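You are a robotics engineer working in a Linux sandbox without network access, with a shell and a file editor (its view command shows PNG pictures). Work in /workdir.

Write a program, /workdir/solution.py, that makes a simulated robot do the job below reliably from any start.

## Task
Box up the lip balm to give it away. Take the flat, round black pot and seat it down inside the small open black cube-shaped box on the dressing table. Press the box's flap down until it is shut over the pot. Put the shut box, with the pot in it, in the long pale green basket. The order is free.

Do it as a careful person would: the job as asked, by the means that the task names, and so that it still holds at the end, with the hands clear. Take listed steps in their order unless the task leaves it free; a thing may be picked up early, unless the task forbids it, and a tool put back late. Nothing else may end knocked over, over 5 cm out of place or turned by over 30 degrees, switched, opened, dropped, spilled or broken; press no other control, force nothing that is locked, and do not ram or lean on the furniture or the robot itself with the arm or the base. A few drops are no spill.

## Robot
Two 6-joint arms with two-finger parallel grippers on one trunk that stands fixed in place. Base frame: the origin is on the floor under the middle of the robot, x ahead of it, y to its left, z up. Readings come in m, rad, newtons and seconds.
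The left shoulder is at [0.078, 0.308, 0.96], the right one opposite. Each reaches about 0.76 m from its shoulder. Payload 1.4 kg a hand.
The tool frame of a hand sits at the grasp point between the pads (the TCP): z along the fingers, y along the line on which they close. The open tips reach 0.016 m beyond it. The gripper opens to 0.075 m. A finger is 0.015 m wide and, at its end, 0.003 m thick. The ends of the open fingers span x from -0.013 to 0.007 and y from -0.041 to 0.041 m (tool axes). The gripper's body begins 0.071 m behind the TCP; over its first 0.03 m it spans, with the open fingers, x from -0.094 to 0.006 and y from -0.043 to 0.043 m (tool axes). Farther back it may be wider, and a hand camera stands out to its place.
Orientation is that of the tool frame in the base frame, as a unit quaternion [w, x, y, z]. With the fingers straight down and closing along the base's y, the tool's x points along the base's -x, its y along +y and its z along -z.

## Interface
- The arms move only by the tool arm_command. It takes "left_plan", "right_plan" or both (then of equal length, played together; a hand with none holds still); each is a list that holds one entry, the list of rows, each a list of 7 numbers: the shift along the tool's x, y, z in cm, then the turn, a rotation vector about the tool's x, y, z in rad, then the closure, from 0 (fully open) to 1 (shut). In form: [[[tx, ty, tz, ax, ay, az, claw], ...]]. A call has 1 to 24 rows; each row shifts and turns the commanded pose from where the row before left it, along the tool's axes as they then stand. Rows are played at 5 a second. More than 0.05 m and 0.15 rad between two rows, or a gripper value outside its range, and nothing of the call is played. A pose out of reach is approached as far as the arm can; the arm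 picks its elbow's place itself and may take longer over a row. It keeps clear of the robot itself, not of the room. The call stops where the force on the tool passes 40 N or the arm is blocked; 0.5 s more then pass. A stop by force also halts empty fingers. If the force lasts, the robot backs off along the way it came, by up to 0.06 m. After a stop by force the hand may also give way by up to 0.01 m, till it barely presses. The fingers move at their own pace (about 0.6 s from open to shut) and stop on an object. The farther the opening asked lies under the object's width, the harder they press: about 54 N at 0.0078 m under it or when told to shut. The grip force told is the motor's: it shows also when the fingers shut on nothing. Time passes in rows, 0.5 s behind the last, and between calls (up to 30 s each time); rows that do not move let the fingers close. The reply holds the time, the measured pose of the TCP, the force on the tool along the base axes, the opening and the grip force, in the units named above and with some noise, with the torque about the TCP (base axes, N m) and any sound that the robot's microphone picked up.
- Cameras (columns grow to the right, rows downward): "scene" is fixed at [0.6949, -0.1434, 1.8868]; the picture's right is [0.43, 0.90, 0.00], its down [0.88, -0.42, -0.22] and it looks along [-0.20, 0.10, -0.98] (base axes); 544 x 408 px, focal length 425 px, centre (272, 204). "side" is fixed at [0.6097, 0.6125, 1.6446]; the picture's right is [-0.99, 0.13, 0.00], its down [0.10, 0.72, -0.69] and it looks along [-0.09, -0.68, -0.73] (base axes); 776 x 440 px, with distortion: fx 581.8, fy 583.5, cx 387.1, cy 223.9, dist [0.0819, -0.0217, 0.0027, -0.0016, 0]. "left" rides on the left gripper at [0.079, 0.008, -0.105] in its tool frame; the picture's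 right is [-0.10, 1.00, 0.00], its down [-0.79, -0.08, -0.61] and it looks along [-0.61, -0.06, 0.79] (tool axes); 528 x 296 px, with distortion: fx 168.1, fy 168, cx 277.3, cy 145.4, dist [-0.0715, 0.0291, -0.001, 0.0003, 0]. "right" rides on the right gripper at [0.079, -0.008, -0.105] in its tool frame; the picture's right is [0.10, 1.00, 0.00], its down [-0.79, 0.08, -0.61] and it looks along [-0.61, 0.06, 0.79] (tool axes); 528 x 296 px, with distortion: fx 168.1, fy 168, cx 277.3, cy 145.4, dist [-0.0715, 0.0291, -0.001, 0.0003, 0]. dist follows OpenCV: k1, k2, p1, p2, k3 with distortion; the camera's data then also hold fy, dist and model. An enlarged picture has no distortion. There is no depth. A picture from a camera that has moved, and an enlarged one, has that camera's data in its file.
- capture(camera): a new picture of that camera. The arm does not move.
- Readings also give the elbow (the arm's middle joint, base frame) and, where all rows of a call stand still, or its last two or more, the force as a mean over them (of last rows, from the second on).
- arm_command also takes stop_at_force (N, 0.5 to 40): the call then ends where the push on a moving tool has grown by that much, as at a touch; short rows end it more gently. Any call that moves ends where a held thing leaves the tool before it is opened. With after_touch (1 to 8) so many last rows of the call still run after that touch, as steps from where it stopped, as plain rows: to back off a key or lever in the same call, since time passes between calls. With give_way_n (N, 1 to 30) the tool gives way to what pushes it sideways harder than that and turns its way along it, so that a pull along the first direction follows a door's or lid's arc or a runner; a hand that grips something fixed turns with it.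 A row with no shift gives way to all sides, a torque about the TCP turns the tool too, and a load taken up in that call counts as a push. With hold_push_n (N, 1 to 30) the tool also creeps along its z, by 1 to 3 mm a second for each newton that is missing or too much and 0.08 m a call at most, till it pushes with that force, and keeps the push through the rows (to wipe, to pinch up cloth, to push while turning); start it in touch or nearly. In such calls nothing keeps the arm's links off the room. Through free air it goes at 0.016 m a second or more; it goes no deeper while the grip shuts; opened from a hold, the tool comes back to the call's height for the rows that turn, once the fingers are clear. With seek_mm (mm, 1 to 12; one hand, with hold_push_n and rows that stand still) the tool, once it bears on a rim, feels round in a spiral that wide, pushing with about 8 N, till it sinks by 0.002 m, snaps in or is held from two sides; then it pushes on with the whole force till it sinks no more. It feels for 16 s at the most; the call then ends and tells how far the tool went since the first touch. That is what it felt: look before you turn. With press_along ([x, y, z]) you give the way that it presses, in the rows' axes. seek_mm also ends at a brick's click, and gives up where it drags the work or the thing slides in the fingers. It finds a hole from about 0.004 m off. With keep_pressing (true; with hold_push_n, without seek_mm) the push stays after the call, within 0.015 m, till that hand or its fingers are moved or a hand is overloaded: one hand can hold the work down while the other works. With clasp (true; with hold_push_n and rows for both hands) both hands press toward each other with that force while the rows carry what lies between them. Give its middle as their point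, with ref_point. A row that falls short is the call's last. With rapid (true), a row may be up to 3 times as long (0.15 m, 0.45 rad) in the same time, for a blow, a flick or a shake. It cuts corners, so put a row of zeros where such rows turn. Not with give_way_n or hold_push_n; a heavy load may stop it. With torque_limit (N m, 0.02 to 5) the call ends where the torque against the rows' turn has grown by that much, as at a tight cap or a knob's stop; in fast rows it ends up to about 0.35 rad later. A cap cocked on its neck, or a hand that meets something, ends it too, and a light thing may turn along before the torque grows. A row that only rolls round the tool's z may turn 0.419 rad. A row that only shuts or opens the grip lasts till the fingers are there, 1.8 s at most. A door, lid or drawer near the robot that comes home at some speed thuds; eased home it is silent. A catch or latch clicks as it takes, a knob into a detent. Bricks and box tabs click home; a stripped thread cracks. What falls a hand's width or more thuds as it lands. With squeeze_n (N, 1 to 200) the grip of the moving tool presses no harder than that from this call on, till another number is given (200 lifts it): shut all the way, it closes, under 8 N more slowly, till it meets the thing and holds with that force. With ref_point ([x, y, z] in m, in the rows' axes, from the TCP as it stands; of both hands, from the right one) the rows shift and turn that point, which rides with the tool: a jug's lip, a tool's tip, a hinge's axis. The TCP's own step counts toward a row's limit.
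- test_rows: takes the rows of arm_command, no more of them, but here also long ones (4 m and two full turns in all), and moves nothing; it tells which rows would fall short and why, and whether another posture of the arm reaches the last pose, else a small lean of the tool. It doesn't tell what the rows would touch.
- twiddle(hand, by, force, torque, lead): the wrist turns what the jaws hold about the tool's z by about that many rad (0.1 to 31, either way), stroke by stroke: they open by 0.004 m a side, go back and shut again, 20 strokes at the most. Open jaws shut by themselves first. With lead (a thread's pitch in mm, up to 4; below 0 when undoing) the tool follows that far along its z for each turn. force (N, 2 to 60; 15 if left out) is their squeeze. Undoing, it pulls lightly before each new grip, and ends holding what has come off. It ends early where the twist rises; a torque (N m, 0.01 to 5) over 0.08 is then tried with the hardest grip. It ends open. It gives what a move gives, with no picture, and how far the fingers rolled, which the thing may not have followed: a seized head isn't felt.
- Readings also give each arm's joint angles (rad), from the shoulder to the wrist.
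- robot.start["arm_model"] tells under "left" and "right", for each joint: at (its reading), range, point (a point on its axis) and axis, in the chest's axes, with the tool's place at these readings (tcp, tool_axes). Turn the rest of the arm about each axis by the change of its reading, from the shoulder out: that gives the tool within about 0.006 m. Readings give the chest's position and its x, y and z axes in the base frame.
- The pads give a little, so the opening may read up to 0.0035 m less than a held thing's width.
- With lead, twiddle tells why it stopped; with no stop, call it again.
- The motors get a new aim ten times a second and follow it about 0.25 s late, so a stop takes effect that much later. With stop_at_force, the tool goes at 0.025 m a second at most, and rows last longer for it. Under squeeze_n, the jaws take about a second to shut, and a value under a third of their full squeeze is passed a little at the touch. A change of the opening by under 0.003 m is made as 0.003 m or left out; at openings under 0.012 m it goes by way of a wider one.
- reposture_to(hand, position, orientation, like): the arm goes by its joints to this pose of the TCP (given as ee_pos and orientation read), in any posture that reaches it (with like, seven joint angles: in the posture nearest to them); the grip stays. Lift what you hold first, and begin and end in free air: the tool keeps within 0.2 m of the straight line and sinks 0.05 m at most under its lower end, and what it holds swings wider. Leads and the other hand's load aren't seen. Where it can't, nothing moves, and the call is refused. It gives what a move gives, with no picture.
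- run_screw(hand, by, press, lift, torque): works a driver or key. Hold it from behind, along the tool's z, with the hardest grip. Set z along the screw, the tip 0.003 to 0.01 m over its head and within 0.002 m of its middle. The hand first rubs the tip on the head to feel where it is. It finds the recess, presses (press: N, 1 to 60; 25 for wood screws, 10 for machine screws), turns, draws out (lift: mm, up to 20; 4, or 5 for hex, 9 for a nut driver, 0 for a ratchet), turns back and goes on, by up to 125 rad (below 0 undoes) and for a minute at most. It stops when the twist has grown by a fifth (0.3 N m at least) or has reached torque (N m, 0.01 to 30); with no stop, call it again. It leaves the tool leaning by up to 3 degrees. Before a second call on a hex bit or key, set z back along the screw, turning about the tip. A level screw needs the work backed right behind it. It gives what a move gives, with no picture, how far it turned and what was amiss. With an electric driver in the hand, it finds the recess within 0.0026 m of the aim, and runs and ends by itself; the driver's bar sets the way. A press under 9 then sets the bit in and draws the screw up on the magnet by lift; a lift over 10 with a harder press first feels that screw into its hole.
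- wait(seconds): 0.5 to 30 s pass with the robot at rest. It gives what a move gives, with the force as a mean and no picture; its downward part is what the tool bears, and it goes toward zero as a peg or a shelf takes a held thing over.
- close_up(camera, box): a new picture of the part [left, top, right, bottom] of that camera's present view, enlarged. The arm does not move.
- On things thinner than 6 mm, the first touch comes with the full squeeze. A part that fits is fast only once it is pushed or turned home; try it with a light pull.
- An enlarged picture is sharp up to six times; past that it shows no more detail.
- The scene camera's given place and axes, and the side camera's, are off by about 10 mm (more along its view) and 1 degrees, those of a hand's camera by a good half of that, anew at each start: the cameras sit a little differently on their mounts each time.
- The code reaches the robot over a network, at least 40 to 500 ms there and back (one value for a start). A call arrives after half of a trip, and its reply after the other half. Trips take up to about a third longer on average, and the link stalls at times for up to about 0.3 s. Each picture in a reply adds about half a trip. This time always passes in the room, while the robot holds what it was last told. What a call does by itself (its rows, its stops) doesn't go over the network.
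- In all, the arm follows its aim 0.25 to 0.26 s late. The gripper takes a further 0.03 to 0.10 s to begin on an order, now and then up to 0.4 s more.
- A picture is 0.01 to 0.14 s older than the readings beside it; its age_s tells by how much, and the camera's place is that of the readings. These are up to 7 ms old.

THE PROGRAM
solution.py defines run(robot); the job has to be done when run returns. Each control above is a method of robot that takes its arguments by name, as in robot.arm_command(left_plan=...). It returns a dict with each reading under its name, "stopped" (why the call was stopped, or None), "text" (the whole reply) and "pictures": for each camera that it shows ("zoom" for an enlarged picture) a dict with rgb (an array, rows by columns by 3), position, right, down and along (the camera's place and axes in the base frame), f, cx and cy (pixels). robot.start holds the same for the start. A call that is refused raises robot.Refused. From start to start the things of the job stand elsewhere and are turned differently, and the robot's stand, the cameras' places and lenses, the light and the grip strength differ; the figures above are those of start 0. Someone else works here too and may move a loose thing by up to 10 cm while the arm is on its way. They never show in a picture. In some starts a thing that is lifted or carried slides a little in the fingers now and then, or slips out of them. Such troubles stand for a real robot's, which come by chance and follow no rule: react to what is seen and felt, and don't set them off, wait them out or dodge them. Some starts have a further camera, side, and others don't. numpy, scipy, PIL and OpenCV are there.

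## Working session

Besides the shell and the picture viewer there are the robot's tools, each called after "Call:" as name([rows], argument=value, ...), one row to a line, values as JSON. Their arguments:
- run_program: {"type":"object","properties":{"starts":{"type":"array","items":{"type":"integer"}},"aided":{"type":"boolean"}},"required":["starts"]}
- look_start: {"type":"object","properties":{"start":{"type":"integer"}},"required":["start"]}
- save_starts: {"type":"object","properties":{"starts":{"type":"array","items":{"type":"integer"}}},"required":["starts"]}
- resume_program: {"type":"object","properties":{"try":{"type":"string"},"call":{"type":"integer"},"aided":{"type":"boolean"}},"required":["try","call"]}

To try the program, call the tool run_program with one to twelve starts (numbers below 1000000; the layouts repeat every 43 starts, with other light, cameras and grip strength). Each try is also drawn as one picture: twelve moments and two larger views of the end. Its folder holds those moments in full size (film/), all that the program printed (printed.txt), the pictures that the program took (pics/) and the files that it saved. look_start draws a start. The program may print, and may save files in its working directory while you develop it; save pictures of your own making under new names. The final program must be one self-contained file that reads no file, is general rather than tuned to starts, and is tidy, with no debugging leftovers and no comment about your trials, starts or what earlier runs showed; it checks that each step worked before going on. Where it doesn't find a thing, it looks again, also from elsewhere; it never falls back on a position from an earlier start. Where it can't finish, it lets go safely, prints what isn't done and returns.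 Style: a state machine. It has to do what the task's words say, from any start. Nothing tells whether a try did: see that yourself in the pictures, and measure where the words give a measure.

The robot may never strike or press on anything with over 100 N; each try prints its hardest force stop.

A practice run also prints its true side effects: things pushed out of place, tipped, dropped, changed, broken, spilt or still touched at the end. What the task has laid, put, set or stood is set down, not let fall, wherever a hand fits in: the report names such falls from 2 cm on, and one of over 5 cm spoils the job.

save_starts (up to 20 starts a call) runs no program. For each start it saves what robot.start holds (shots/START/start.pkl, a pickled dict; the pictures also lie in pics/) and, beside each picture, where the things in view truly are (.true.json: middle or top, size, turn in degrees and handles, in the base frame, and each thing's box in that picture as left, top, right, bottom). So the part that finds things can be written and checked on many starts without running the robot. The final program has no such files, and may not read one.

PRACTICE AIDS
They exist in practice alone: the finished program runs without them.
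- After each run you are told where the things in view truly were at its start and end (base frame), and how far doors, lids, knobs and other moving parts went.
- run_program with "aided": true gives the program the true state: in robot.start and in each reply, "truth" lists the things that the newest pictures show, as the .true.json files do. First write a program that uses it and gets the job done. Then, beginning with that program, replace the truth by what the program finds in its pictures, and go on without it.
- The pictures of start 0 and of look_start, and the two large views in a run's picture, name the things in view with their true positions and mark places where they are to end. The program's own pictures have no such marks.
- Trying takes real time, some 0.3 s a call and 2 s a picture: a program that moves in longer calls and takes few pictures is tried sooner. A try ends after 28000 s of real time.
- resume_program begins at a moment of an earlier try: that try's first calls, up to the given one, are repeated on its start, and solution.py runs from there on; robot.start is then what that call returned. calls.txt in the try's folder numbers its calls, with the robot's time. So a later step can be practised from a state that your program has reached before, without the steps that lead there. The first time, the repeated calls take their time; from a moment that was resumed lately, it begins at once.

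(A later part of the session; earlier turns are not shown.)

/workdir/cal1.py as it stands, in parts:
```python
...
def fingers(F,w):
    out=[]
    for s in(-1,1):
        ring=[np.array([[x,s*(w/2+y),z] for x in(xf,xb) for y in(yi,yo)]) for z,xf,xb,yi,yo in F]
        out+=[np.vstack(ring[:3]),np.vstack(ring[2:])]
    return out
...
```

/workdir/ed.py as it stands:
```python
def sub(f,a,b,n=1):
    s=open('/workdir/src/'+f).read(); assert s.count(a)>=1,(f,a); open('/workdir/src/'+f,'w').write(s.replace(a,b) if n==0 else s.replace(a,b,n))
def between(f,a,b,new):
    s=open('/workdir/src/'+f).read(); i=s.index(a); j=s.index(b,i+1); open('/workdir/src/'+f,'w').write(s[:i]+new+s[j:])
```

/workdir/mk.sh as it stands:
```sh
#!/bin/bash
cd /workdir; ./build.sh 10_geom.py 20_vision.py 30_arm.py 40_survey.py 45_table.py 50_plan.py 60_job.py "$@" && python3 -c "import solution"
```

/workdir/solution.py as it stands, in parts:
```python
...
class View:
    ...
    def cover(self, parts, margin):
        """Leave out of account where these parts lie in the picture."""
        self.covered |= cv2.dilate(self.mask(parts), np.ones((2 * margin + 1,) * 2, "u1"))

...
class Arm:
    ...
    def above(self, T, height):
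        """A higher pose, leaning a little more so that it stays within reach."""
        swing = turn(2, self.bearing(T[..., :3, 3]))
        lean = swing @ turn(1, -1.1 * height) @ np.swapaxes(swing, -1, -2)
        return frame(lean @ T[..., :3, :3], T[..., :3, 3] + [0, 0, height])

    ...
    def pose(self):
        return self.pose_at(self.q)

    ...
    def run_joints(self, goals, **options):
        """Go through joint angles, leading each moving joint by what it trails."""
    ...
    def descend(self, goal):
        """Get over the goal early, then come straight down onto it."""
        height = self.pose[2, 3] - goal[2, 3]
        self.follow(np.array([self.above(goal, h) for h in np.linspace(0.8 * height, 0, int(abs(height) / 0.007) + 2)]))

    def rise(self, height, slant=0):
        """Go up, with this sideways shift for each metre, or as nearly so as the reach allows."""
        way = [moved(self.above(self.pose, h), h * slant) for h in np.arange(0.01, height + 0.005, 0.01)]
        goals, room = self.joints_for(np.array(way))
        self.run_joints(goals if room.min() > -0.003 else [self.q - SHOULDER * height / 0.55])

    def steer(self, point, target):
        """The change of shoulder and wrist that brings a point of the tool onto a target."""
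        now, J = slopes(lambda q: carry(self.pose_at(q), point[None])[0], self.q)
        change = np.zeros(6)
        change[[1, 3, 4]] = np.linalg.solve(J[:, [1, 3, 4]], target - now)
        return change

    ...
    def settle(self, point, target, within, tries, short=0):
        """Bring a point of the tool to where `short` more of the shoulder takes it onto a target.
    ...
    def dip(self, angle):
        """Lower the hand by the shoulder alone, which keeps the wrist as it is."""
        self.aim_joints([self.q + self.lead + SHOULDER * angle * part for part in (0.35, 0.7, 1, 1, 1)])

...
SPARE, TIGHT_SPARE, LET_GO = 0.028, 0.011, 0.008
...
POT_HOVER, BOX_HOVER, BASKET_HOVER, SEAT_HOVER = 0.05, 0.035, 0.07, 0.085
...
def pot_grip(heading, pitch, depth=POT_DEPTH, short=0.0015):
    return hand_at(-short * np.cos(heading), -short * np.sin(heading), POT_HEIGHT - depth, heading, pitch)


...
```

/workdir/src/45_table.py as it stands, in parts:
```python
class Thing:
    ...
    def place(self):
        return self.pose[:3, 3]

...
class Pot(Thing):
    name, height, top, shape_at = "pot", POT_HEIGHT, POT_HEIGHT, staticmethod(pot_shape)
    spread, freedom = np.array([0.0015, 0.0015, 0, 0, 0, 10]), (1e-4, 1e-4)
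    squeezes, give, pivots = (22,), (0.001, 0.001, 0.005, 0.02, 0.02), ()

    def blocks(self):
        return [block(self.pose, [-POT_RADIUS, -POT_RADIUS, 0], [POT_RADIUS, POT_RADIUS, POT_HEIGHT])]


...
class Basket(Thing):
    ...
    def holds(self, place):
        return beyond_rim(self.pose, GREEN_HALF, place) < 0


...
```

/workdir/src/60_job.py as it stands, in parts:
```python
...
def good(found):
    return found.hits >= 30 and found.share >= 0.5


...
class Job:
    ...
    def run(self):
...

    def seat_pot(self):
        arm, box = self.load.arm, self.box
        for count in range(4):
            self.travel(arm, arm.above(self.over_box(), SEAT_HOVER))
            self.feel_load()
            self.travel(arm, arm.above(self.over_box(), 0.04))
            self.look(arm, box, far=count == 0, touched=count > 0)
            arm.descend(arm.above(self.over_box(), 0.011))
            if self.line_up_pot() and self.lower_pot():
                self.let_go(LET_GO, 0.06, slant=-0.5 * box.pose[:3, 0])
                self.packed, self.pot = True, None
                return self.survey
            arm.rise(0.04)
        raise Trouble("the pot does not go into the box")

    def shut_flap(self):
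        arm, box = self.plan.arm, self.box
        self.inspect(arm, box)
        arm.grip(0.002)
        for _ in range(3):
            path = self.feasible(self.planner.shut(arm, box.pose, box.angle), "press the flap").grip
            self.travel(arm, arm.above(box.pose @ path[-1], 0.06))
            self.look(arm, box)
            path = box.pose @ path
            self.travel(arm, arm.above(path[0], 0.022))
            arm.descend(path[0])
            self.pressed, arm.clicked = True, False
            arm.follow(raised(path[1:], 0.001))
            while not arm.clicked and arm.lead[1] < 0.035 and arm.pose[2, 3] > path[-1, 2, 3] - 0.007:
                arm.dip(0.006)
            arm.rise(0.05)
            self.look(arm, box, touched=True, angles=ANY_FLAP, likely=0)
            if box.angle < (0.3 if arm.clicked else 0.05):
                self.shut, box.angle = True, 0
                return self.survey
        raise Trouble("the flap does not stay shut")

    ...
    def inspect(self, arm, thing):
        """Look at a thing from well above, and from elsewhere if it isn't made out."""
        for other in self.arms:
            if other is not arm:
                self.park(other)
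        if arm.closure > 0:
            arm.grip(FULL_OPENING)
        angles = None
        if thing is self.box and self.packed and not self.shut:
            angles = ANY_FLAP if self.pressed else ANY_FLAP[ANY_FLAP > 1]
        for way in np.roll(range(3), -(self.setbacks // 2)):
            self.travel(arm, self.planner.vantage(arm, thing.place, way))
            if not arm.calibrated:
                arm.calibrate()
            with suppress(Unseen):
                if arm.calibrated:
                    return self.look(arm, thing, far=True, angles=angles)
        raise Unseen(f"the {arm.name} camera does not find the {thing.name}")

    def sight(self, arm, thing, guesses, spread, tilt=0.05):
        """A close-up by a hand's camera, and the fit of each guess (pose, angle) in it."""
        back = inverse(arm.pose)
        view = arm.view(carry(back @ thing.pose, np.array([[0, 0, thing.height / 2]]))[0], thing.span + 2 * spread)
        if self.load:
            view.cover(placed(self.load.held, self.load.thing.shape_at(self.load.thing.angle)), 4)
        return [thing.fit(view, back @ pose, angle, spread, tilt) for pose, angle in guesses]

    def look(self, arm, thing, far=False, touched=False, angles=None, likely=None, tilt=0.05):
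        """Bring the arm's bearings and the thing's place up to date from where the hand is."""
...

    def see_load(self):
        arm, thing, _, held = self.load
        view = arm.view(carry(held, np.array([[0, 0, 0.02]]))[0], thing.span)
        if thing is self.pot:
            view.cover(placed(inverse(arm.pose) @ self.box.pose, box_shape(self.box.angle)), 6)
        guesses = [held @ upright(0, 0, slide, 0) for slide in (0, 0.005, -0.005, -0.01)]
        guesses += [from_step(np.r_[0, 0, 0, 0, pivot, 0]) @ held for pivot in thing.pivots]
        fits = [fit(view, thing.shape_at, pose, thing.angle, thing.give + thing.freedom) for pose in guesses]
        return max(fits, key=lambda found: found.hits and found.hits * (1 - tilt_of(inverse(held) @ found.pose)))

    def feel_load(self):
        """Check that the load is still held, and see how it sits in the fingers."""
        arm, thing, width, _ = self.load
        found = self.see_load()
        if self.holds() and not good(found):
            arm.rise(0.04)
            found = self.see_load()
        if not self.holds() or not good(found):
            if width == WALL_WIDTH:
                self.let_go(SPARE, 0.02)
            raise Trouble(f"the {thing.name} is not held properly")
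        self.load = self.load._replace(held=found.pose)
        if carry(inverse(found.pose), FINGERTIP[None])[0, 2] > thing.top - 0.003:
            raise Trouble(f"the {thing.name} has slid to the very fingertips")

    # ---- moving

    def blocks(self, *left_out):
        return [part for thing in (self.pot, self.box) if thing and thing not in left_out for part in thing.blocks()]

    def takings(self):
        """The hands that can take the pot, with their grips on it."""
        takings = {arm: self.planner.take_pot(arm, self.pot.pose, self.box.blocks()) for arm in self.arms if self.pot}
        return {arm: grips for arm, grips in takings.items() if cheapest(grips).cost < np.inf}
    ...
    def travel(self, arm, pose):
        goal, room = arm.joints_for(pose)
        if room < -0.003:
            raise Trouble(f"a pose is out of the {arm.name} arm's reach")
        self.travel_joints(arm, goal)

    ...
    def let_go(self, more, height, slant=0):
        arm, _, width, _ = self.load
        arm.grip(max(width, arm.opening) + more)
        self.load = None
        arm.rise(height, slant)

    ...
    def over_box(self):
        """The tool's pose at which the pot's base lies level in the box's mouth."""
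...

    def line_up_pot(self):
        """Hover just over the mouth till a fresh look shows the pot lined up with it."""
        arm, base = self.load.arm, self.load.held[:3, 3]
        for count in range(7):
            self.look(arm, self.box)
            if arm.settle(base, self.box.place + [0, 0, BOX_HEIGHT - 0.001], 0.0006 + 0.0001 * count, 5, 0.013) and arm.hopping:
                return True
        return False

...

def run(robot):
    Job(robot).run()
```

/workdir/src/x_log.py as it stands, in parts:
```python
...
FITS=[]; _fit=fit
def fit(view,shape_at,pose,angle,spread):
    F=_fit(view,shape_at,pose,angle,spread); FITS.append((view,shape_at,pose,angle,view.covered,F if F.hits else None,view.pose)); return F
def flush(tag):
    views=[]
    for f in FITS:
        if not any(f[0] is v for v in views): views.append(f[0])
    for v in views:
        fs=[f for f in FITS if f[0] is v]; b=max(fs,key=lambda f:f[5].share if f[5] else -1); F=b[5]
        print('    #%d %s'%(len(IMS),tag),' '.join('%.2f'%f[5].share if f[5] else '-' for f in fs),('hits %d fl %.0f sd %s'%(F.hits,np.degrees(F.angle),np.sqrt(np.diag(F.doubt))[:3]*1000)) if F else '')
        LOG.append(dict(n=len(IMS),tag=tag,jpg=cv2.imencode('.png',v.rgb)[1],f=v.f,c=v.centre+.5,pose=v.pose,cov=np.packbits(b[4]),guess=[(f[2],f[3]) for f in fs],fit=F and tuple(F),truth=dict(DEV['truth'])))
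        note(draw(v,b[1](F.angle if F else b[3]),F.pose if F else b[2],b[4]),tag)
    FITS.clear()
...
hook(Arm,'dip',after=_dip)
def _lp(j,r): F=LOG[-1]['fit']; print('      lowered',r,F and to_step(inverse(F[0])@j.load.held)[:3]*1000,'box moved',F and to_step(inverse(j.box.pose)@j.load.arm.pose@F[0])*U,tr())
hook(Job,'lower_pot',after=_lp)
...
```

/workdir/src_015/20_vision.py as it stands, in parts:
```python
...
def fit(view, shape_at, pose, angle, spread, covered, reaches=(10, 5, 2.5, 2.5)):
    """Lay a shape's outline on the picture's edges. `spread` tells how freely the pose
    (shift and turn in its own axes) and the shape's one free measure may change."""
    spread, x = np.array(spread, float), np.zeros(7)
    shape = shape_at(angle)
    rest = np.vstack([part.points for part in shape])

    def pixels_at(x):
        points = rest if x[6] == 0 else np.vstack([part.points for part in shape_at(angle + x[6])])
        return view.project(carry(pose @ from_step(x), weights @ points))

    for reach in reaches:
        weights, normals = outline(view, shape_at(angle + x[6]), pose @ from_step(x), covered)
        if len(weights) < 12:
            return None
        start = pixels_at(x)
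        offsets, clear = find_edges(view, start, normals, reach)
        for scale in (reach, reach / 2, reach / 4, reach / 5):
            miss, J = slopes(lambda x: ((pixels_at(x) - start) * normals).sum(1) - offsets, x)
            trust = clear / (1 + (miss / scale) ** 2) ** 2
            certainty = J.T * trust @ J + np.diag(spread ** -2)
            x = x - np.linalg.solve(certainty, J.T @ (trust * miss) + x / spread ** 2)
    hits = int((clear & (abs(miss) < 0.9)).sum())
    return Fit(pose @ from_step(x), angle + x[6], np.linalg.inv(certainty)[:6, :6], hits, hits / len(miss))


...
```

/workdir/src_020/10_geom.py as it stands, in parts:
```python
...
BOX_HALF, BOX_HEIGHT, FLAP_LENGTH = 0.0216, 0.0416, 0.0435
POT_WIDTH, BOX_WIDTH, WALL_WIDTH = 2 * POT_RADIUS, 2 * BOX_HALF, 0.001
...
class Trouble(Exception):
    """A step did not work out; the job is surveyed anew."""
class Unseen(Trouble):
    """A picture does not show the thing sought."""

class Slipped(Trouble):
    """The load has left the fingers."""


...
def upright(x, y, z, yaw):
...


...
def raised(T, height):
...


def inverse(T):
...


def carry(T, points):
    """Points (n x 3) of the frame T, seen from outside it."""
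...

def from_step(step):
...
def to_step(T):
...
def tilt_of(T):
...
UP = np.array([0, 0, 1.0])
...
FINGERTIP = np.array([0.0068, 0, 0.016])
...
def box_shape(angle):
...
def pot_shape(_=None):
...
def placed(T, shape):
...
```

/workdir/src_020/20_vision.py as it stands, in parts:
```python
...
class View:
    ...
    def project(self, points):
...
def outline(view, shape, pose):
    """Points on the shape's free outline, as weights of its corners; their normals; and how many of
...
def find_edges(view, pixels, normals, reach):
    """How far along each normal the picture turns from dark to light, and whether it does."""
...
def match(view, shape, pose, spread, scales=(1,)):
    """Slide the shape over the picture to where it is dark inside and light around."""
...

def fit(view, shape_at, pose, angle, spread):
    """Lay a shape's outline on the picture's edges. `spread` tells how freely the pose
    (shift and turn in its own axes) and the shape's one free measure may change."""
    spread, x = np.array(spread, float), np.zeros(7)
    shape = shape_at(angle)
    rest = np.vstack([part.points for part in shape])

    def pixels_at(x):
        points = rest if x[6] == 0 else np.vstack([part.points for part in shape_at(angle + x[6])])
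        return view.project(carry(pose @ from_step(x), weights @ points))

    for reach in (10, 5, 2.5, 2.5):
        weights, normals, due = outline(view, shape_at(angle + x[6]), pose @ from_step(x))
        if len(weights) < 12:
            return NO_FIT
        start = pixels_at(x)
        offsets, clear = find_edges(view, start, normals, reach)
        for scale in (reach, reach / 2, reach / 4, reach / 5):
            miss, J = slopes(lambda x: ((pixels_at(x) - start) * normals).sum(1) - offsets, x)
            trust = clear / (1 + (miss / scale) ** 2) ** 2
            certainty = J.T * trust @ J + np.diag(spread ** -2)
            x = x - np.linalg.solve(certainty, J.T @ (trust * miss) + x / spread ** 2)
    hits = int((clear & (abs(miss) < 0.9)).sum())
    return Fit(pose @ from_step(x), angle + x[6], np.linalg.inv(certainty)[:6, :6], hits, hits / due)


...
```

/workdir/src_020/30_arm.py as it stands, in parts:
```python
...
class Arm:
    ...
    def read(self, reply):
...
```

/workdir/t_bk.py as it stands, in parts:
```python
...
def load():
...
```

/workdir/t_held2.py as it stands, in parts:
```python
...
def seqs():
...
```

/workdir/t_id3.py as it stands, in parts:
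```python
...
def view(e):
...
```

View /tmp/a.png

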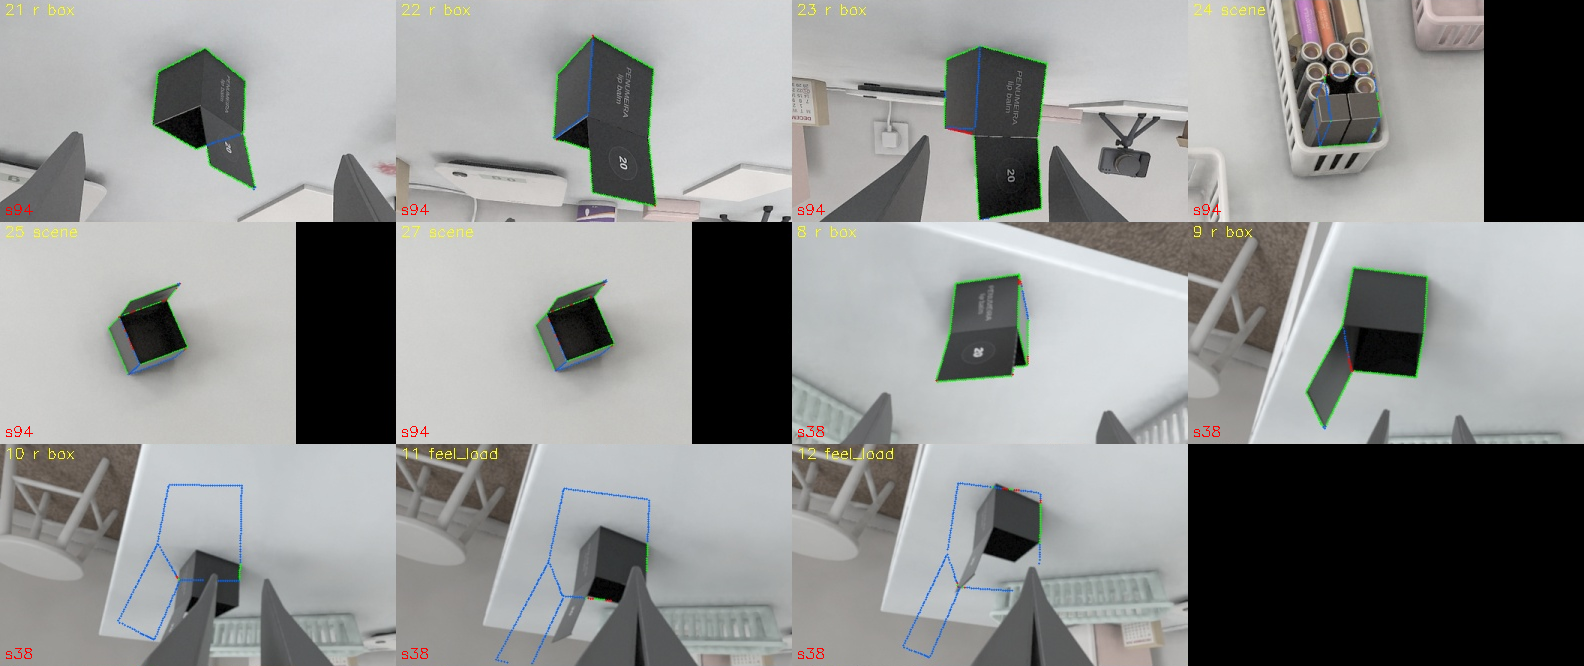

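```bash
cd /workdir && ./mk.sh && cat > t_show.py <<'EOF'
import sys,solution as S,ds,numpy as np,cv2,pickle
import t_id3 as T
ims=[]
for a in sys.argv[1:]:
    r,s,ns=a.split(':'); L={e['n']:e for e in pickle.load(open(f'runs/{r}_start{s}/log.pkl','rb')) if 'n' in e}
    first=None
    for n in ns.split(','):
        e=L[int(n)]; v=T.view(e); im=(255*(v.rgb/255)**.6).astype('u1').copy(); im=cv2.resize(im,None,fx=2,fy=2,interpolation=cv2.INTER_CUBIC)
        if first is None: first=e['fit'][0]
        sh=S.pot_shape(); w,nn,_=S.outline(v,sh,first); P=v.project(S.carry(first,w@np.vstack([p.points for p in sh]))); o,c=S.find_edges(v,P,nn,2.5)
        for p,oo,cc in zip(P,o,c): cv2.circle(im,(int(2*p[0]+1),int(2*p[1]+1)),1,(0,255,0) if cc and abs(oo)<.9 else (255,0,0) if cc else (0,100,255),-1)
        h,w=im.shape[:2]; ims.append(im[h//2-200:h//2+200,w//2-240:w//2+240])
while len(ims)%4: ims.append(ims[0]*0)
cv2.imwrite('/tmp/a.png',np.vstack([np.hstack(ims[i:i+4]) for i in range(0,len(ims),4)])[...,::-1])
EOF
python3 t_show.py 022:40:20,21,27,28 021:38:27,28,34,39
```

```text
(no output)
```

View /tmp/a.png

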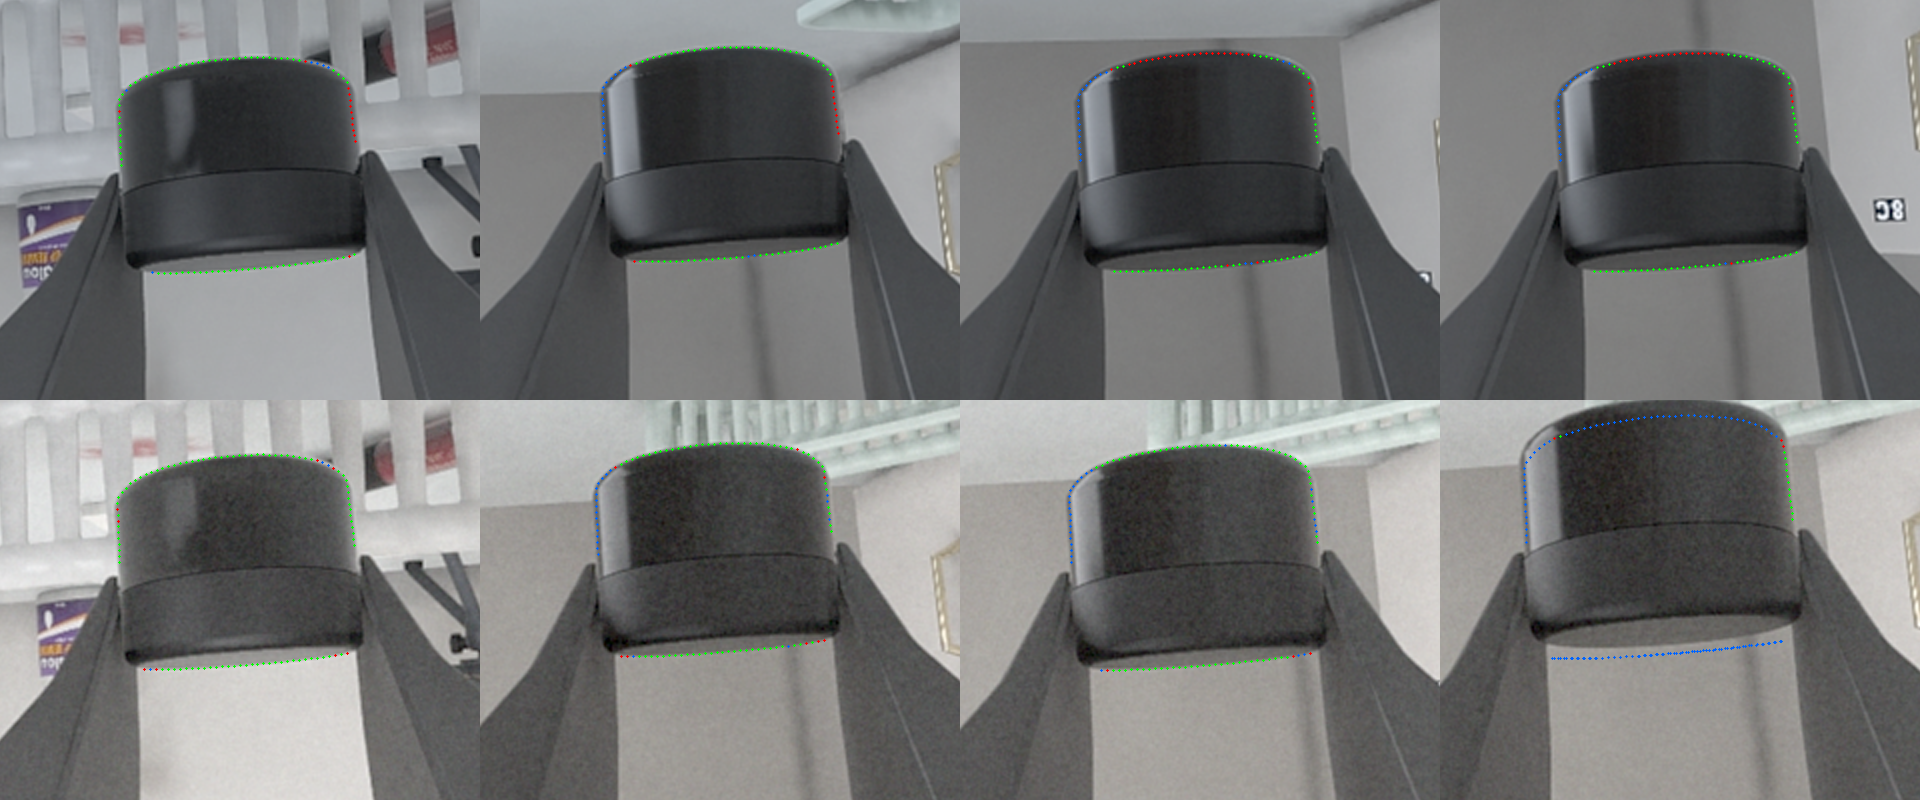

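```bash
cd /workdir && python3 - <<'EOF'
from ed import *
sub('20_vision.py','def fit(view, shape_at, pose, angle, spread):','def fit(view, shape_at, pose, angle, spread, reaches=(10, 5, 2.5, 2.5)):')
sub('20_vision.py','for reach in (10, 5, 2.5, 2.5):','for reach in reaches:')
sub('x_log.py','''def fit(view,shape_at,pose,angle,spread):
    F=_fit(view,shape_at,pose,angle,spread);''','''def fit(view,shape_at,pose,angle,spread,*a):
    F=_fit(view,shape_at,pose,angle,spread,*a);''')
EOF
./mk.sh; cat > t_held3.py <<'EOF'
from t_held2 import *
def one(a):
    es,side,tilt,mode=a; held=es[0]['guess'][0][0]; ref=max(es,key=lambda e:e['fit'][4])['fit'][0]; res=[]; first=None
    for e in es:
        v=T.view(e); sp=[side,side,.005,tilt,tilt,1e-4,1e-4]
        fits=[S.fit(v,S.pot_shape,held@S.upright(0,0,z,0),0,sp) for z in (0,.005,-.005,-.01)]
        if mode: fits+=[S.fit(v,S.pot_shape,held@S.upright(0,0,z,0),0,sp,(2.5,2.5)) for z in np.arange(-.012,.005,.001)]
        F=max(fits,key=lambda f:f.hits and f.hits*(1-S.tilt_of(S.inverse(held)@f.pose)))
        if F.hits: held=F.pose
        if first is None: first=held
        d=S.to_step(S.inverse(first)@held); res.append((np.hypot(*d[:2])*1000,d[2]*1000,F.share,np.degrees(np.hypot(*d[3:5]))))
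    return np.array(res)
if __name__=='__main__':
    Q=seqs()
    for side,tilt,mode in ((.001,.02,0),(.001,.02,1),(.001,.01,1)):
        R=Pool(2).map(one,[(es,side,tilt,mode) for es in Q.values()]); A=np.vstack([r[1:] for r in R]); B=np.vstack(R)
        print(side,tilt,mode,len(A),'h pct',np.percentile(A[:,0],[50,90,97,100]),'tilt',np.percentile(A[:,3],[50,90,97,100]),'share',np.percentile(B[:,2]*100,[0,3,10,50]))
        for k,r in zip(Q,R):
            if r[:,0].max()>1.2 or r[:,2].min()<.6 or r[:,3].max()>1.5 or abs(r[:,1]).max()>1: print('    ',k,r[:,0],r[:,1],r[:,2]*100,r[:,3])
EOF
export OMP_NUM_THREADS=1 OPENBLAS_NUM_THREADS=1; python3 t_held3.py
```

```text
0.001 0.02 0 60 h pct [0.4 1.2 1.2 2.2] tilt [0.5 3.6 5.3 6.4] share [43.9 48.6 56.2 84.7]
     ('020_start29', 2) [0.  0.7] [ 0.  -3.4] [98.5 87.3] [0.  0.3]
     ('020_start33', 3) [0.  0.4] [ 0.  -2.6] [79.8 86.3] [0.  0.7]
     ('021_start38', 3) [0.  0.9 1.  0.6 0.3] [ 0.  -1.2 -1.3 -1.7 -1.8] [86.6 58.3 61.7 81.5 80.3] [0.  3.2 3.5 1.3 1.5]
     ('021_start39', 2) [0.  2.2] [0.  2.2] [59.8 82.7] [0.  5.9]
     ('022_start38', 3) [0.  0.3 0.4 0.3 0.1 0.1] [ 0.   0.  -0.   0.  -0.1 -0.1] [72.1 57.9 46.6 54.2 56.5 55. ] [0.  0.5 0.8 1.4 1.3 1. ]
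     ('022_start40', 2) [0.  1.2 1.2 1.3 1.2 1.2] [ 0.  -1.4 -2.  -2.  -2.   0.4] [87.2 53.4 48.1 51.1 47.1 55.8] [0.  3.8 4.6 5.  5.2 6.4]
     ('022_start40', 3) [0.  0.7] [ 0.  -5.2] [87.9 76.6] [0.  0.6]
     ('022_start83', 2) [0.  0.3 0.7] [ 0.  -0.1 -0.1] [43.9 53.4 51.9] [0.  0.3 1. ]
0.001 0.02 1 60 h pct [0.4 1.2 1.5 2.3] tilt [0.4 1.3 1.7 1.7] share [54.1 65.4 76.5 85.8]
     ('020_start29', 2) [0.  0.7] [ 0.  -3.4] [98.5 88.7] [0.  0.3]
     ('020_start33', 3) [0.  0.4] [ 0.  -2.6] [79.8 86.3] [0.  0.7]
     ('021_start38', 3) [0.  0.2 0.4 0.1 0.1] [ 0.  -0.1 -0.1 -1.8 -1.8] [86.7 75.8 79.1 82.9 80.9] [0.  0.2 0.3 1.6 1.7]
     ('022_start38', 3) [0.  0.8 1.2 1.5 1.7 2.3] [ 0.  -0.1 -0.2 -0.2 -0.4 -0.4] [81.4 81.5 83.1 81.5 83.1 83.8] [0.  0.2 0.6 0.5 1.  0.9]
     ('022_start40', 2) [0.  0.3 0.5 0.9 1.2 1.5] [ 0.  -0.  -0.1 -0.2 -0.3 -0.3] [87.2 79.7 81.6 84.6 80.1 80.1] [0.  0.2 1.4 1.5 1.7 1.7]
     ('022_start40', 3) [0.  0.3] [ 0.  -5.1] [88.  80.1] [0.  0.7]
     ('022_start83', 2) [0.  0.3 0.8] [0.  0.  0.1] [59.8 54.1 57.6] [0.  0.2 0.3]
0.001 0.01 1 60 h pct [0.4 0.8 1.1 1.6] tilt [0.2 0.8 1.4 1.5] share [56.8 67.2 75.7 85.6]
     ('020_start29', 2) [0.  0.7] [ 0.  -3.4] [98.5 87.3] [0.  0.3]
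     ('020_start33', 3) [0.  0.2] [ 0.  -2.8] [76.9 85.5] [0.  0.3]
     ('021_start38', 3) [0.  0.2 0.3 0.8 0.5] [ 0.  -0.1 -0.1 -1.7 -1.7] [86.7 75.  79.1 82.4 80.3] [0.  0.1 0.2 1.1 1.4]
     ('022_start38', 3) [0.  0.5 0.8 1.1 0.9 1.6] [ 0.  -0.1 -0.2 -0.2 -0.3 -0.4] [80.6 79.4 80.2 83.8 82.4 84. ] [0.  0.2 0.3 0.4 0.8 0.6]
     ('022_start40', 3) [0.  0.8] [ 0.  -5.2] [88.7 78.1] [0.  0.5]
     ('022_start83', 2) [0.  0.4 0.7] [0.  0.  0.1] [58.3 56.8 57.9] [0.  0.3 0.1]
```

```bash
cd /workdir && grep -E "held|slid|lowered|take pot" runs/022_start38/out.txt runs/022_start83/out.txt | cut -c1-210 | grep -v "pitch 3" | head -40; n=$(grep -A8 "take pot" runs/022_start83/out.txt | grep -o "#[0-9]* held" | head -1 | tr -dc 0-9); echo $n; python3 t_show.py 022:83:$n,$((n+1)),$((n+2)),$((n+3))
python3 - <<'EOF'
import glob,re
# second looks in take
sh=[]
for d in sorted(glob.glob('/workdir/runs/02[0-9]_*')):
    L=open(d+'/out.txt').read().split('\n')
    for i,l in enumerate(L):
        if l.startswith('  take'):
            v=[]
            for x in L[i+1:i+9]:
                if 'settle' in x or '!!' in x: break
                m=re.match(r'    #(\d+) [lr] (box|pot) ([-\d.]+)',x)
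                if m: v.append((m[1],m[2],m[3]))
            if len(v)==2: sh.append((float(v[1][2].replace('-','0')),d[14:],v[1][:2]))
print(len(sh),sorted(sh)[:10])
EOF
```

```text
runs/022_start38/out.txt:  !! Trouble in feel_load: the box is not held properly
runs/022_start38/out.txt:    #23 held 1.00 1.00 0.55 0.46 1.00 1.00 1.00 0.78 hits 90 fl 105 sd [0.5 0.3 0.3]
runs/022_start38/out.txt:  take pot p50 sw10 tip [-1.5  0.2 12. ]
runs/022_start38/out.txt:    #30 held 0.71 0.72 0.50 0.11 hits 93 fl 0 sd [0.6 0.1 0.1]
runs/022_start38/out.txt:      slid [ 0.3  0.3  0.5 -0.1  2.  -0. ] tip [-2.7 -0.3 10.3] pitch 52 w 36.3 pot=([0.628, 0.15, 0.819], -90.0, 3) box=([0.557, -0.061, 0.77], 180.0, 0) flap=105.0
runs/022_start38/out.txt:    #31 held 0.58 0.07 0.06 0.07 hits 77 fl 0 sd [0.8 0.2 0.1]
runs/022_start38/out.txt:      slid [-0.2  0.3  0.   0.4  0.3  0. ] tip [-2.6 -0.5 10.3] pitch 52 w 36.3 pot=([0.558, -0.061, 0.884], -150.0, 6) box=([0.557, -0.061, 0.77], 180.0, 0) flap=105.0
runs/022_start38/out.txt:      lowered False [-0.   0.6 40.2] box moved [ 2.2  2.5 -0.6  0.2 -0.3 -0.4] pot=([0.559, -0.06, 0.803], -151.0, 3) box=([0.56, -0.063, 0.77], 179.0, 0) flap=105.0
runs/022_start38/out.txt:    #37 held 0.47 0.07 0.06 0.06 hits 62 fl 0 sd [0.9 0.2 0.1]
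runs/022_start38/out.txt:    #38 held 0.53 0.10 0.13 0.11 hits 70 fl 0 sd [0.9 0.2 0.1]
runs/022_start38/out.txt:      slid [ 0.1  0.1 -0.   0.6  0.2 -0. ] tip [-2.7 -0.4 10.3] pitch 53 w 36.3 pot=([0.553, -0.059, 0.921], -151.0, 8) box=([0.56, -0.063, 0.77], 179.0, 0) flap=105.0
runs/022_start38/out.txt:      lowered False [ 0.3  0.3 39.9] box moved [ 1.1  1.8 -0.5  0.2 -0.6 -0.3] pot=([0.56, -0.062, 0.802], -151.0, 3) box=([0.562, -0.064, 0.77], 179.0, 0) flap=105.1
runs/022_start38/out.txt:    #43 held 0.53 0.05 0.05 0.06 hits 70 fl 0 sd [0.9 0.2 0.1]
runs/022_start38/out.txt:      slid [ 0.  -0.3 -0.1  0.2 -0.3  0. ] tip [-2.7 -0.1 10.4] pitch 52 w 36.3 pot=([0.558, -0.061, 0.886], -151.0, 6) box=([0.562, -0.064, 0.77], 179.0, 0) flap=105.1
runs/022_start38/out.txt:      lowered False [ 0.5  1.5 39.6] box moved [ 0.7  0.4 -0.4  0.2 -0.5 -0.3] pot=([0.563, -0.062, 0.802], -151.0, 2) box=([0.563, -0.065, 0.77], 179.0, 0) flap=105.1
runs/022_start38/out.txt:    #48 held 0.56 0.06 0.05 0.07 hits 73 fl 0 sd [0.9 0.2 0.1]
runs/022_start38/out.txt:      slid [ 0.1  0.1  0.  -0.4  0.2 -0. ] tip [-2.8 -0.2 10.4] pitch 52 w 36.2 pot=([0.56, -0.062, 0.885], -150.0, 6) box=([0.563, -0.065, 0.77], 179.0, 0) flap=105.1
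runs/022_start38/out.txt:      lowered True [ 0.7 -0.1 35. ] box moved [ 0.4  2.   0.   0.4 -0.6 -0.4] pot=([0.562, -0.064, 0.797], -149.0, 2) box=([0.564, -0.066, 0.77], 178.0, 0) flap=105.1
runs/022_start38/out.txt:    #63 held 0.99 0.48 0.77 0.40 0.99 0.85 0.63 1.05 hits 156 fl -2 sd [0.4 0.5 0.7]
runs/022_start38/out.txt:      slid [ 0.2  0.7 -0.5 -2.8 -0.2  0.8] tip [ 0.   0.  34.5] pitch 53 w 42.4 pot=([0.56, -0.069, 0.79], -138.0, 1) box=([0.56, -0.069, 0.797], -177.0, 1) flap=0.0
runs/022_start38/out.txt:    #65 held 0.99 0.62 0.99 0.43 0.92 0.80 0.48 0.78 hits 138 fl 0 sd [0.4 0.4 0.1]
runs/022_start38/out.txt:      slid [-0.2 -0.3 -2.4 -1.  -0.1  0.3] tip [ 0.3 -0.3 36.9] pitch 54 w 42.3 pot=([0.7, -0.393, 0.83], 173.0, 7) box=([0.7, -0.393, 0.837], 134.0, 7) flap=0.1
runs/022_start83/out.txt:    #14 held 1.00 0.48 0.51 0.47 1.00 1.00 0.93 0.83 hits 84 fl 104 sd [0.5 0.4 0.4]
runs/022_start83/out.txt:      slid [-2.  -0.3 -1.8 -0.1 -0.4 -0.1] tip [ 2.2  0.2 19.9] pitch 41 w 41.5 pot=([0.63, 0.15, 0.764], -90.0, 0) box=([0.58, -0.121, 0.798], 39.0, 1) flap=105.0
runs/022_start83/out.txt:  take pot p50 sw20 tip [-1.5 -0.1 12. ]
runs/022_start83/out.txt:    #22 held 0.43 0.44 0.15 0.16 hits 58 fl 0 sd [0.7 0.2 0.1]
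runs/022_start83/out.txt:    #23 held 0.54 0.50 0.11 0.11 hits 71 fl 0 sd [0.7 0.2 0.1]
runs/022_start83/out.txt:      slid [-0.2 -0.8  1.7 -0.7  0.  -0. ] tip [ 1.6  0.7 11.5] pitch 50 w 36.3 pot=([0.628, 0.15, 0.855], -91.0, 5) box=([0.551, -0.115, 0.77], -166.0, 0) flap=105.0
runs/022_start83/out.txt:    #24 held 0.53 0.58 0.49 0.11 hits 77 fl 0 sd [0.8 0.1 0.1]
runs/022_start83/out.txt:      slid [-0.4  0.9  0.   0.8  0.1  0. ] tip [ 2.  -0.1 11.5] pitch 51 w 36.3 pot=([0.556, -0.115, 0.881], -154.0, 5) box=([0.551, -0.115, 0.77], -166.0, 0) flap=105.0
runs/022_start83/out.txt:      lowered True [ 1.5  2.2 31.8] box moved [-0.6 -0.9  0.1  0.3 -0.3 -0.4] pot=([0.551, -0.114, 0.793], -156.0, 1) box=([0.55, -0.114, 0.77], -167.0, 0) flap=105.0
runs/022_start83/out.txt:    #41 held 0.78 0.80 0.77 0.77 0.79 0.83 0.46 0.86 hits 113 fl 0 sd [0.5 0.6 0.1]
runs/022_start83/out.txt:      slid [ 0.2  1.3 -5.8 -1.3  0.4 -0.2] tip [-0.3 -1.6 37. ] pitch 46 w 42.7 pot=([0.546, -0.116, 0.788], -154.0, 1) box=([0.546, -0.116, 0.795], -165.0, 1) flap=0.0
runs/022_start83/out.txt:    #43 held 0.75 0.95 0.74 0.36 1.02 0.75 0.95 0.87 hits 138 fl -1 sd [0.3 0.3 0.2]
runs/022_start83/out.txt:      slid [-0.4  0.9  5.7  2.3  0.2  1. ] tip [-0.  -1.2 31.4] pitch 44 w 42.7 pot=([0.729, -0.263, 0.842], -172.0, 5) box=([0.728, -0.264, 0.849], 178.0, 5) flap=0.0
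22
86 [(0.06, '022_start38', ('10', 'box')), (0.49, '020_start33', ('26', 'pot')), (0.52, '021_start40', ('140', 'box')), (0.72, '021_start38', ('80', 'box')), (0.73, '022_start72', ('36', 'box')), (0.74, '020_start31', ('56', 'box')), (0.75, '020_start31', ('23', 'box')), (0.75, '022_start7', ('39', 'box')), (0.76, '022_start38', ('62', 'box')), (0.77, '021_start36', ('38', 'box'))]
```

View /tmp/a.png

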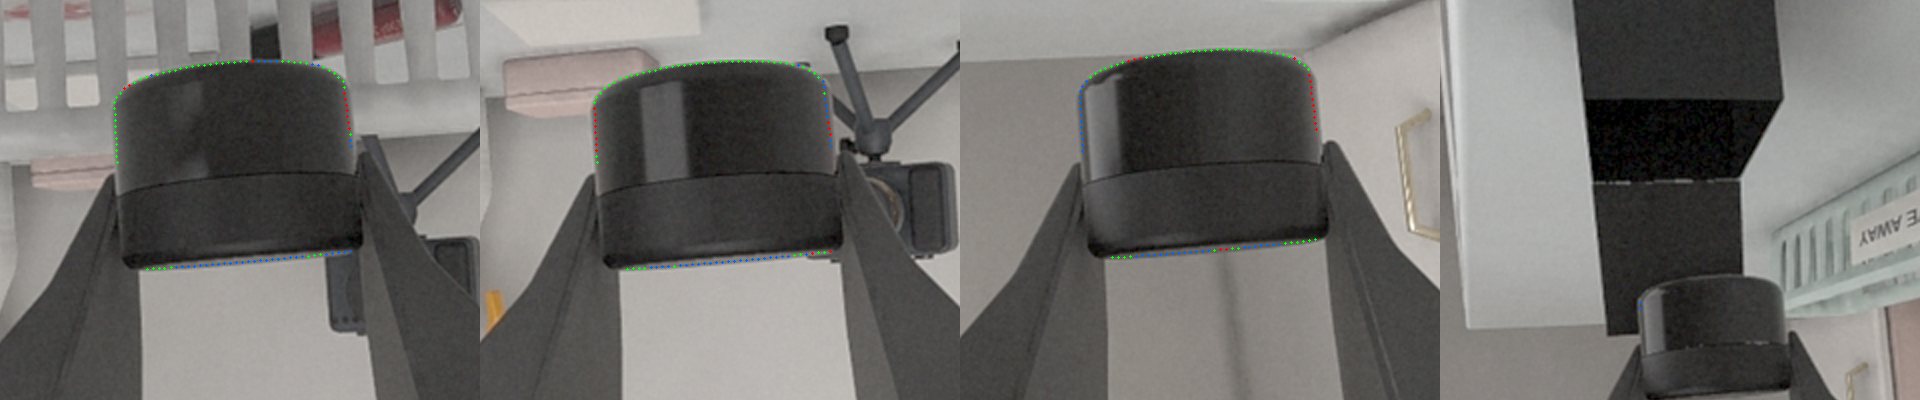

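```bash
cd /workdir && python3 - <<'EOF'
from ed import *
sub('45_table.py','(0.001, 0.001, 0.005, 0.02, 0.02)','(0.001, 0.001, 0.005, 0.01, 0.01)')
between('60_job.py','    def see_load(self):','    # ---- moving','''    def see_load(self):
        """Fit the load in the fingers: roughly, and closely as if it had just slid down."""
        arm, thing, _, held = self.load
        view = arm.view(carry(held, np.array([[0, 0, 0.02]]))[0], thing.span)
        if thing is self.pot:
            view.cover(placed(inverse(arm.pose) @ self.box.pose, box_shape(self.box.angle)), 6)
        slid = held @ upright(0, 0, np.arange(-0.012, 0.0055, 0.001), 0)
        pivoted = [from_step(np.r_[0, 0, 0, 0, pivot, 0]) @ held for pivot in thing.pivots]
        fit_from = partial(fit, view, thing.shape_at, angle=thing.angle, spread=thing.give + thing.freedom)
        fits = [fit_from(pose) for pose in [*slid[2::5], *pivoted]] + [fit_from(pose, reaches=[2.5] * 2) for pose in slid]
        return max(fits, key=lambda found: found.hits and found.hits * (1 - tilt_of(inverse(held) @ found.pose)))

    def feel_load(self):
        """Check that the load is still held, and see how it sits in the fingers."""
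        arm, thing, width, held = self.load
        found = self.see_load()
        if self.holds() and not good(found):
            arm.rise(0.04)
            found = self.see_load()
        if not self.holds() or not good(found):
            if width == WALL_WIDTH:
                # The fingers cannot tell a pinched wall from nothing, so they open just clear of the rim.
                arm.descend(raised(thing.pose @ inverse(held), 0.015))
                self.let_go(SPARE, 0.06)
            raise Trouble(f"the {thing.name} is not held properly")
        self.load = self.load._replace(held=found.pose)
        if carry(inverse(found.pose), FINGERTIP[None])[0, 2] > thing.top - 0.003:
            raise Trouble(f"the {thing.name} has slid to the very fingertips")

''')
sub('x_log.py','''def fit(view,shape_at,pose,angle,spread,*a):
    F=_fit(view,shape_at,pose,angle,spread,*a);''','''def fit(view,shape_at,pose,angle,spread,**a):
    F=_fit(view,shape_at,pose,angle,spread,**a);''')
sub('x_log.py',"""' '.join('%.2f'%f[5].share if f[5] else '-' for f in fs)""","""' '.join('%.2f'%f[5].share if f[5] else '-' for f in (fs if len(fs)<12 else [b]))""")
sub('10_geom.py','''class Slipped(Trouble):''','''class Unclear(Unseen):
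    """A picture shows something there, but too poorly to go by."""


class Slipped(Trouble):''')
sub('60_job.py','''            raise Unseen(f"the {arm.name} camera does not find the {thing.name}")
        spread''','''            kind = Unclear if fits[best].share > 0.25 else Unseen
            raise kind(f"the {arm.name} camera does not find the {thing.name}")
        spread''')
sub('60_job.py','''            with suppress(Unseen):
                self.look(arm, thing, tilt=0.004)''','''            with suppress(Unclear):
                self.look(arm, thing, tilt=0.004)''')
between('60_job.py','    def seat_pot(self):','    def shut_flap','''    def seat_pot(self):
        """The camera is least sure how far ahead the pot sits in the fingers, so later tries aim off that way."""
        arm, box = self.load.arm, self.box
        for count, ahead in enumerate([0, 0.0025, -0.0025, 0.005]):
            self.travel(arm, arm.above(self.over_box(), SEAT_HOVER))
            self.feel_load()
            self.travel(arm, arm.above(self.over_box(), 0.04))
            self.look(arm, box, far=count == 0, touched=count > 0)
            arm.descend(arm.above(self.over_box(), 0.011))
            base = self.load.held[:3, 3] - ahead * np.cross([0, 1, 0], self.load.held[:3, 2])
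            if self.line_up_pot(base) and self.lower_pot(base):
                self.let_go(LET_GO, 0.06, slant=-0.5 * box.pose[:3, 0])
                self.packed, self.pot = True, None
                return self.survey
            arm.rise(0.04)
        raise Trouble("the pot does not go into the box")

''')
between('60_job.py','    def line_up_pot(self):','def run(robot)','''    def line_up_pot(self, base):
        """Hover just over the mouth till a fresh look shows the pot's base lined up with it."""
        arm = self.load.arm
        for count in range(7):
            self.look(arm, self.box)
            mouth = self.box.place + (BOX_HEIGHT - 0.001) * UP
            if arm.settle(base, mouth, 0.0006 + 0.0001 * count, 5, 0.013) and arm.hopping:
                return True
        return False

    def lower_pot(self, base):
        """Take the pot down till the fingers near the rim; it has gone in if the box kept its place."""
        arm, box = self.load.arm, self.box
        rim = box.place + BOX_HEIGHT * UP
        for _ in range(4):
            height = carry(arm.pose, base[None])[0, 2] - rim[2]
            if height > -0.003:
                arm.dip((height + 0.004) / 0.55)
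        depth = carry(inverse(self.load.held), FINGERTIP[None])[0, 2] - 0.002
        arm.run_joints([arm.q + arm.steer(base, rim - depth * UP)])
        found = self.sight(arm, box, [(box.pose, box.angle)], 0.008)[0]
        if not good(found):
            return False
        x, y, z = carry(inverse(found.pose), base[None])[0]
        return max(abs(x), abs(y)) < 0.0035 and z < BOX_HEIGHT - 0.004


''')
sub('x_log.py','def _lp(j,r):','def _lp(j,r,*a):')
EOF
./mk.sh && python3 - <<'EOF'
import solution as S,numpy as np
g=S.pot_grip(0,.8); held=S.inverse(g)
print('ahead in pot frame',g[:3,:3]@np.cross([0,1,0],held[:3,2]))
EOF
cat t_mc.py; cat mock.py | head -30
```

```text
ahead in pot frame [ 1.00000000e+00  0.00000000e+00 -2.37266145e-17]
import sys,mock,solution as S,numpy as np
from multiprocessing import Pool
def one(s):
    j=mock.job(s); rng=np.random.default_rng(s); B=j.box.pose; off=j.arms[0].error[6:]; out=[]
    while len(out)<int(sys.argv[1]):
        a=rng.uniform(0,6.283); d=rng.uniform(.04,.1); P=S.upright(*(B[:2,3]+d*np.array([np.cos(a),np.sin(a)])),.75,S.yaw_of(B)+rng.uniform(-.6,.6))
        true=P[:3,3]-off+[0,0,.02]; r=min(np.linalg.norm(true-[.078,k*.308,.96]) for k in(1,-1))
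        if j.table.free_around(P[None,:3,3])[0]<.04 or r>.765: continue
        g=[p for arm in j.arms for p in j.planner.take_box(arm,P,S.FLAP_OPEN,j.pot.blocks())]
        c=S.cheapest(g).cost; w=j.planner.work_left(j.arms,j.takings(),P,S.FLAP_OPEN) if c==np.inf else 0
        out.append((s,*true[:2],np.degrees(S.wrap(S.yaw_of(P))),r,c,w))
    return out
if __name__=='__main__':
    R=np.vstack(Pool(2).map(one,range(43))); bad=R[(R[:,5]==np.inf)&(R[:,6]==np.inf)]
    np.set_printoptions(precision=3,suppress=True); print(len(R),len(bad),(R[:,5]>8).sum()); print(bad[:,:5]); np.save('/tmp/bad.npy',bad)
import solution as S,pickle,types,numpy as np
from lay import L
def job(s):
    st=pickle.load(open(f'/workdir/shots/{s}/start.pkl','rb')); j=S.Job(types.SimpleNamespace(start=st))
    p=st['pictures']['scene']; v=S.View(p,S.camera_pose(p)); l=L[s]
    j.table=t=S.Table(v); j.planner=S.Planner(t); top=t.inward>0; t.basket=S.Basket(S.find_green_basket(v,top)[1])
    sp=list(S.dark_spots(v,top)); off=min(sp,key=lambda x:np.linalg.norm(x[:2]-l['pot'][:2]))[:2]-l['pot'][:2]
    j.pot=S.Pot(S.upright(*(l['pot'][:2]+off),.752,0)); j.box=S.Box(S.upright(*(l['box'][:2]+off),.75,np.radians(l['yaw']+90)))
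    for a in j.arms: a.error[6:8]=off; a.q=S.PARKED.copy()
    t.mark_clutter([j.pot,j.box]); return j
```

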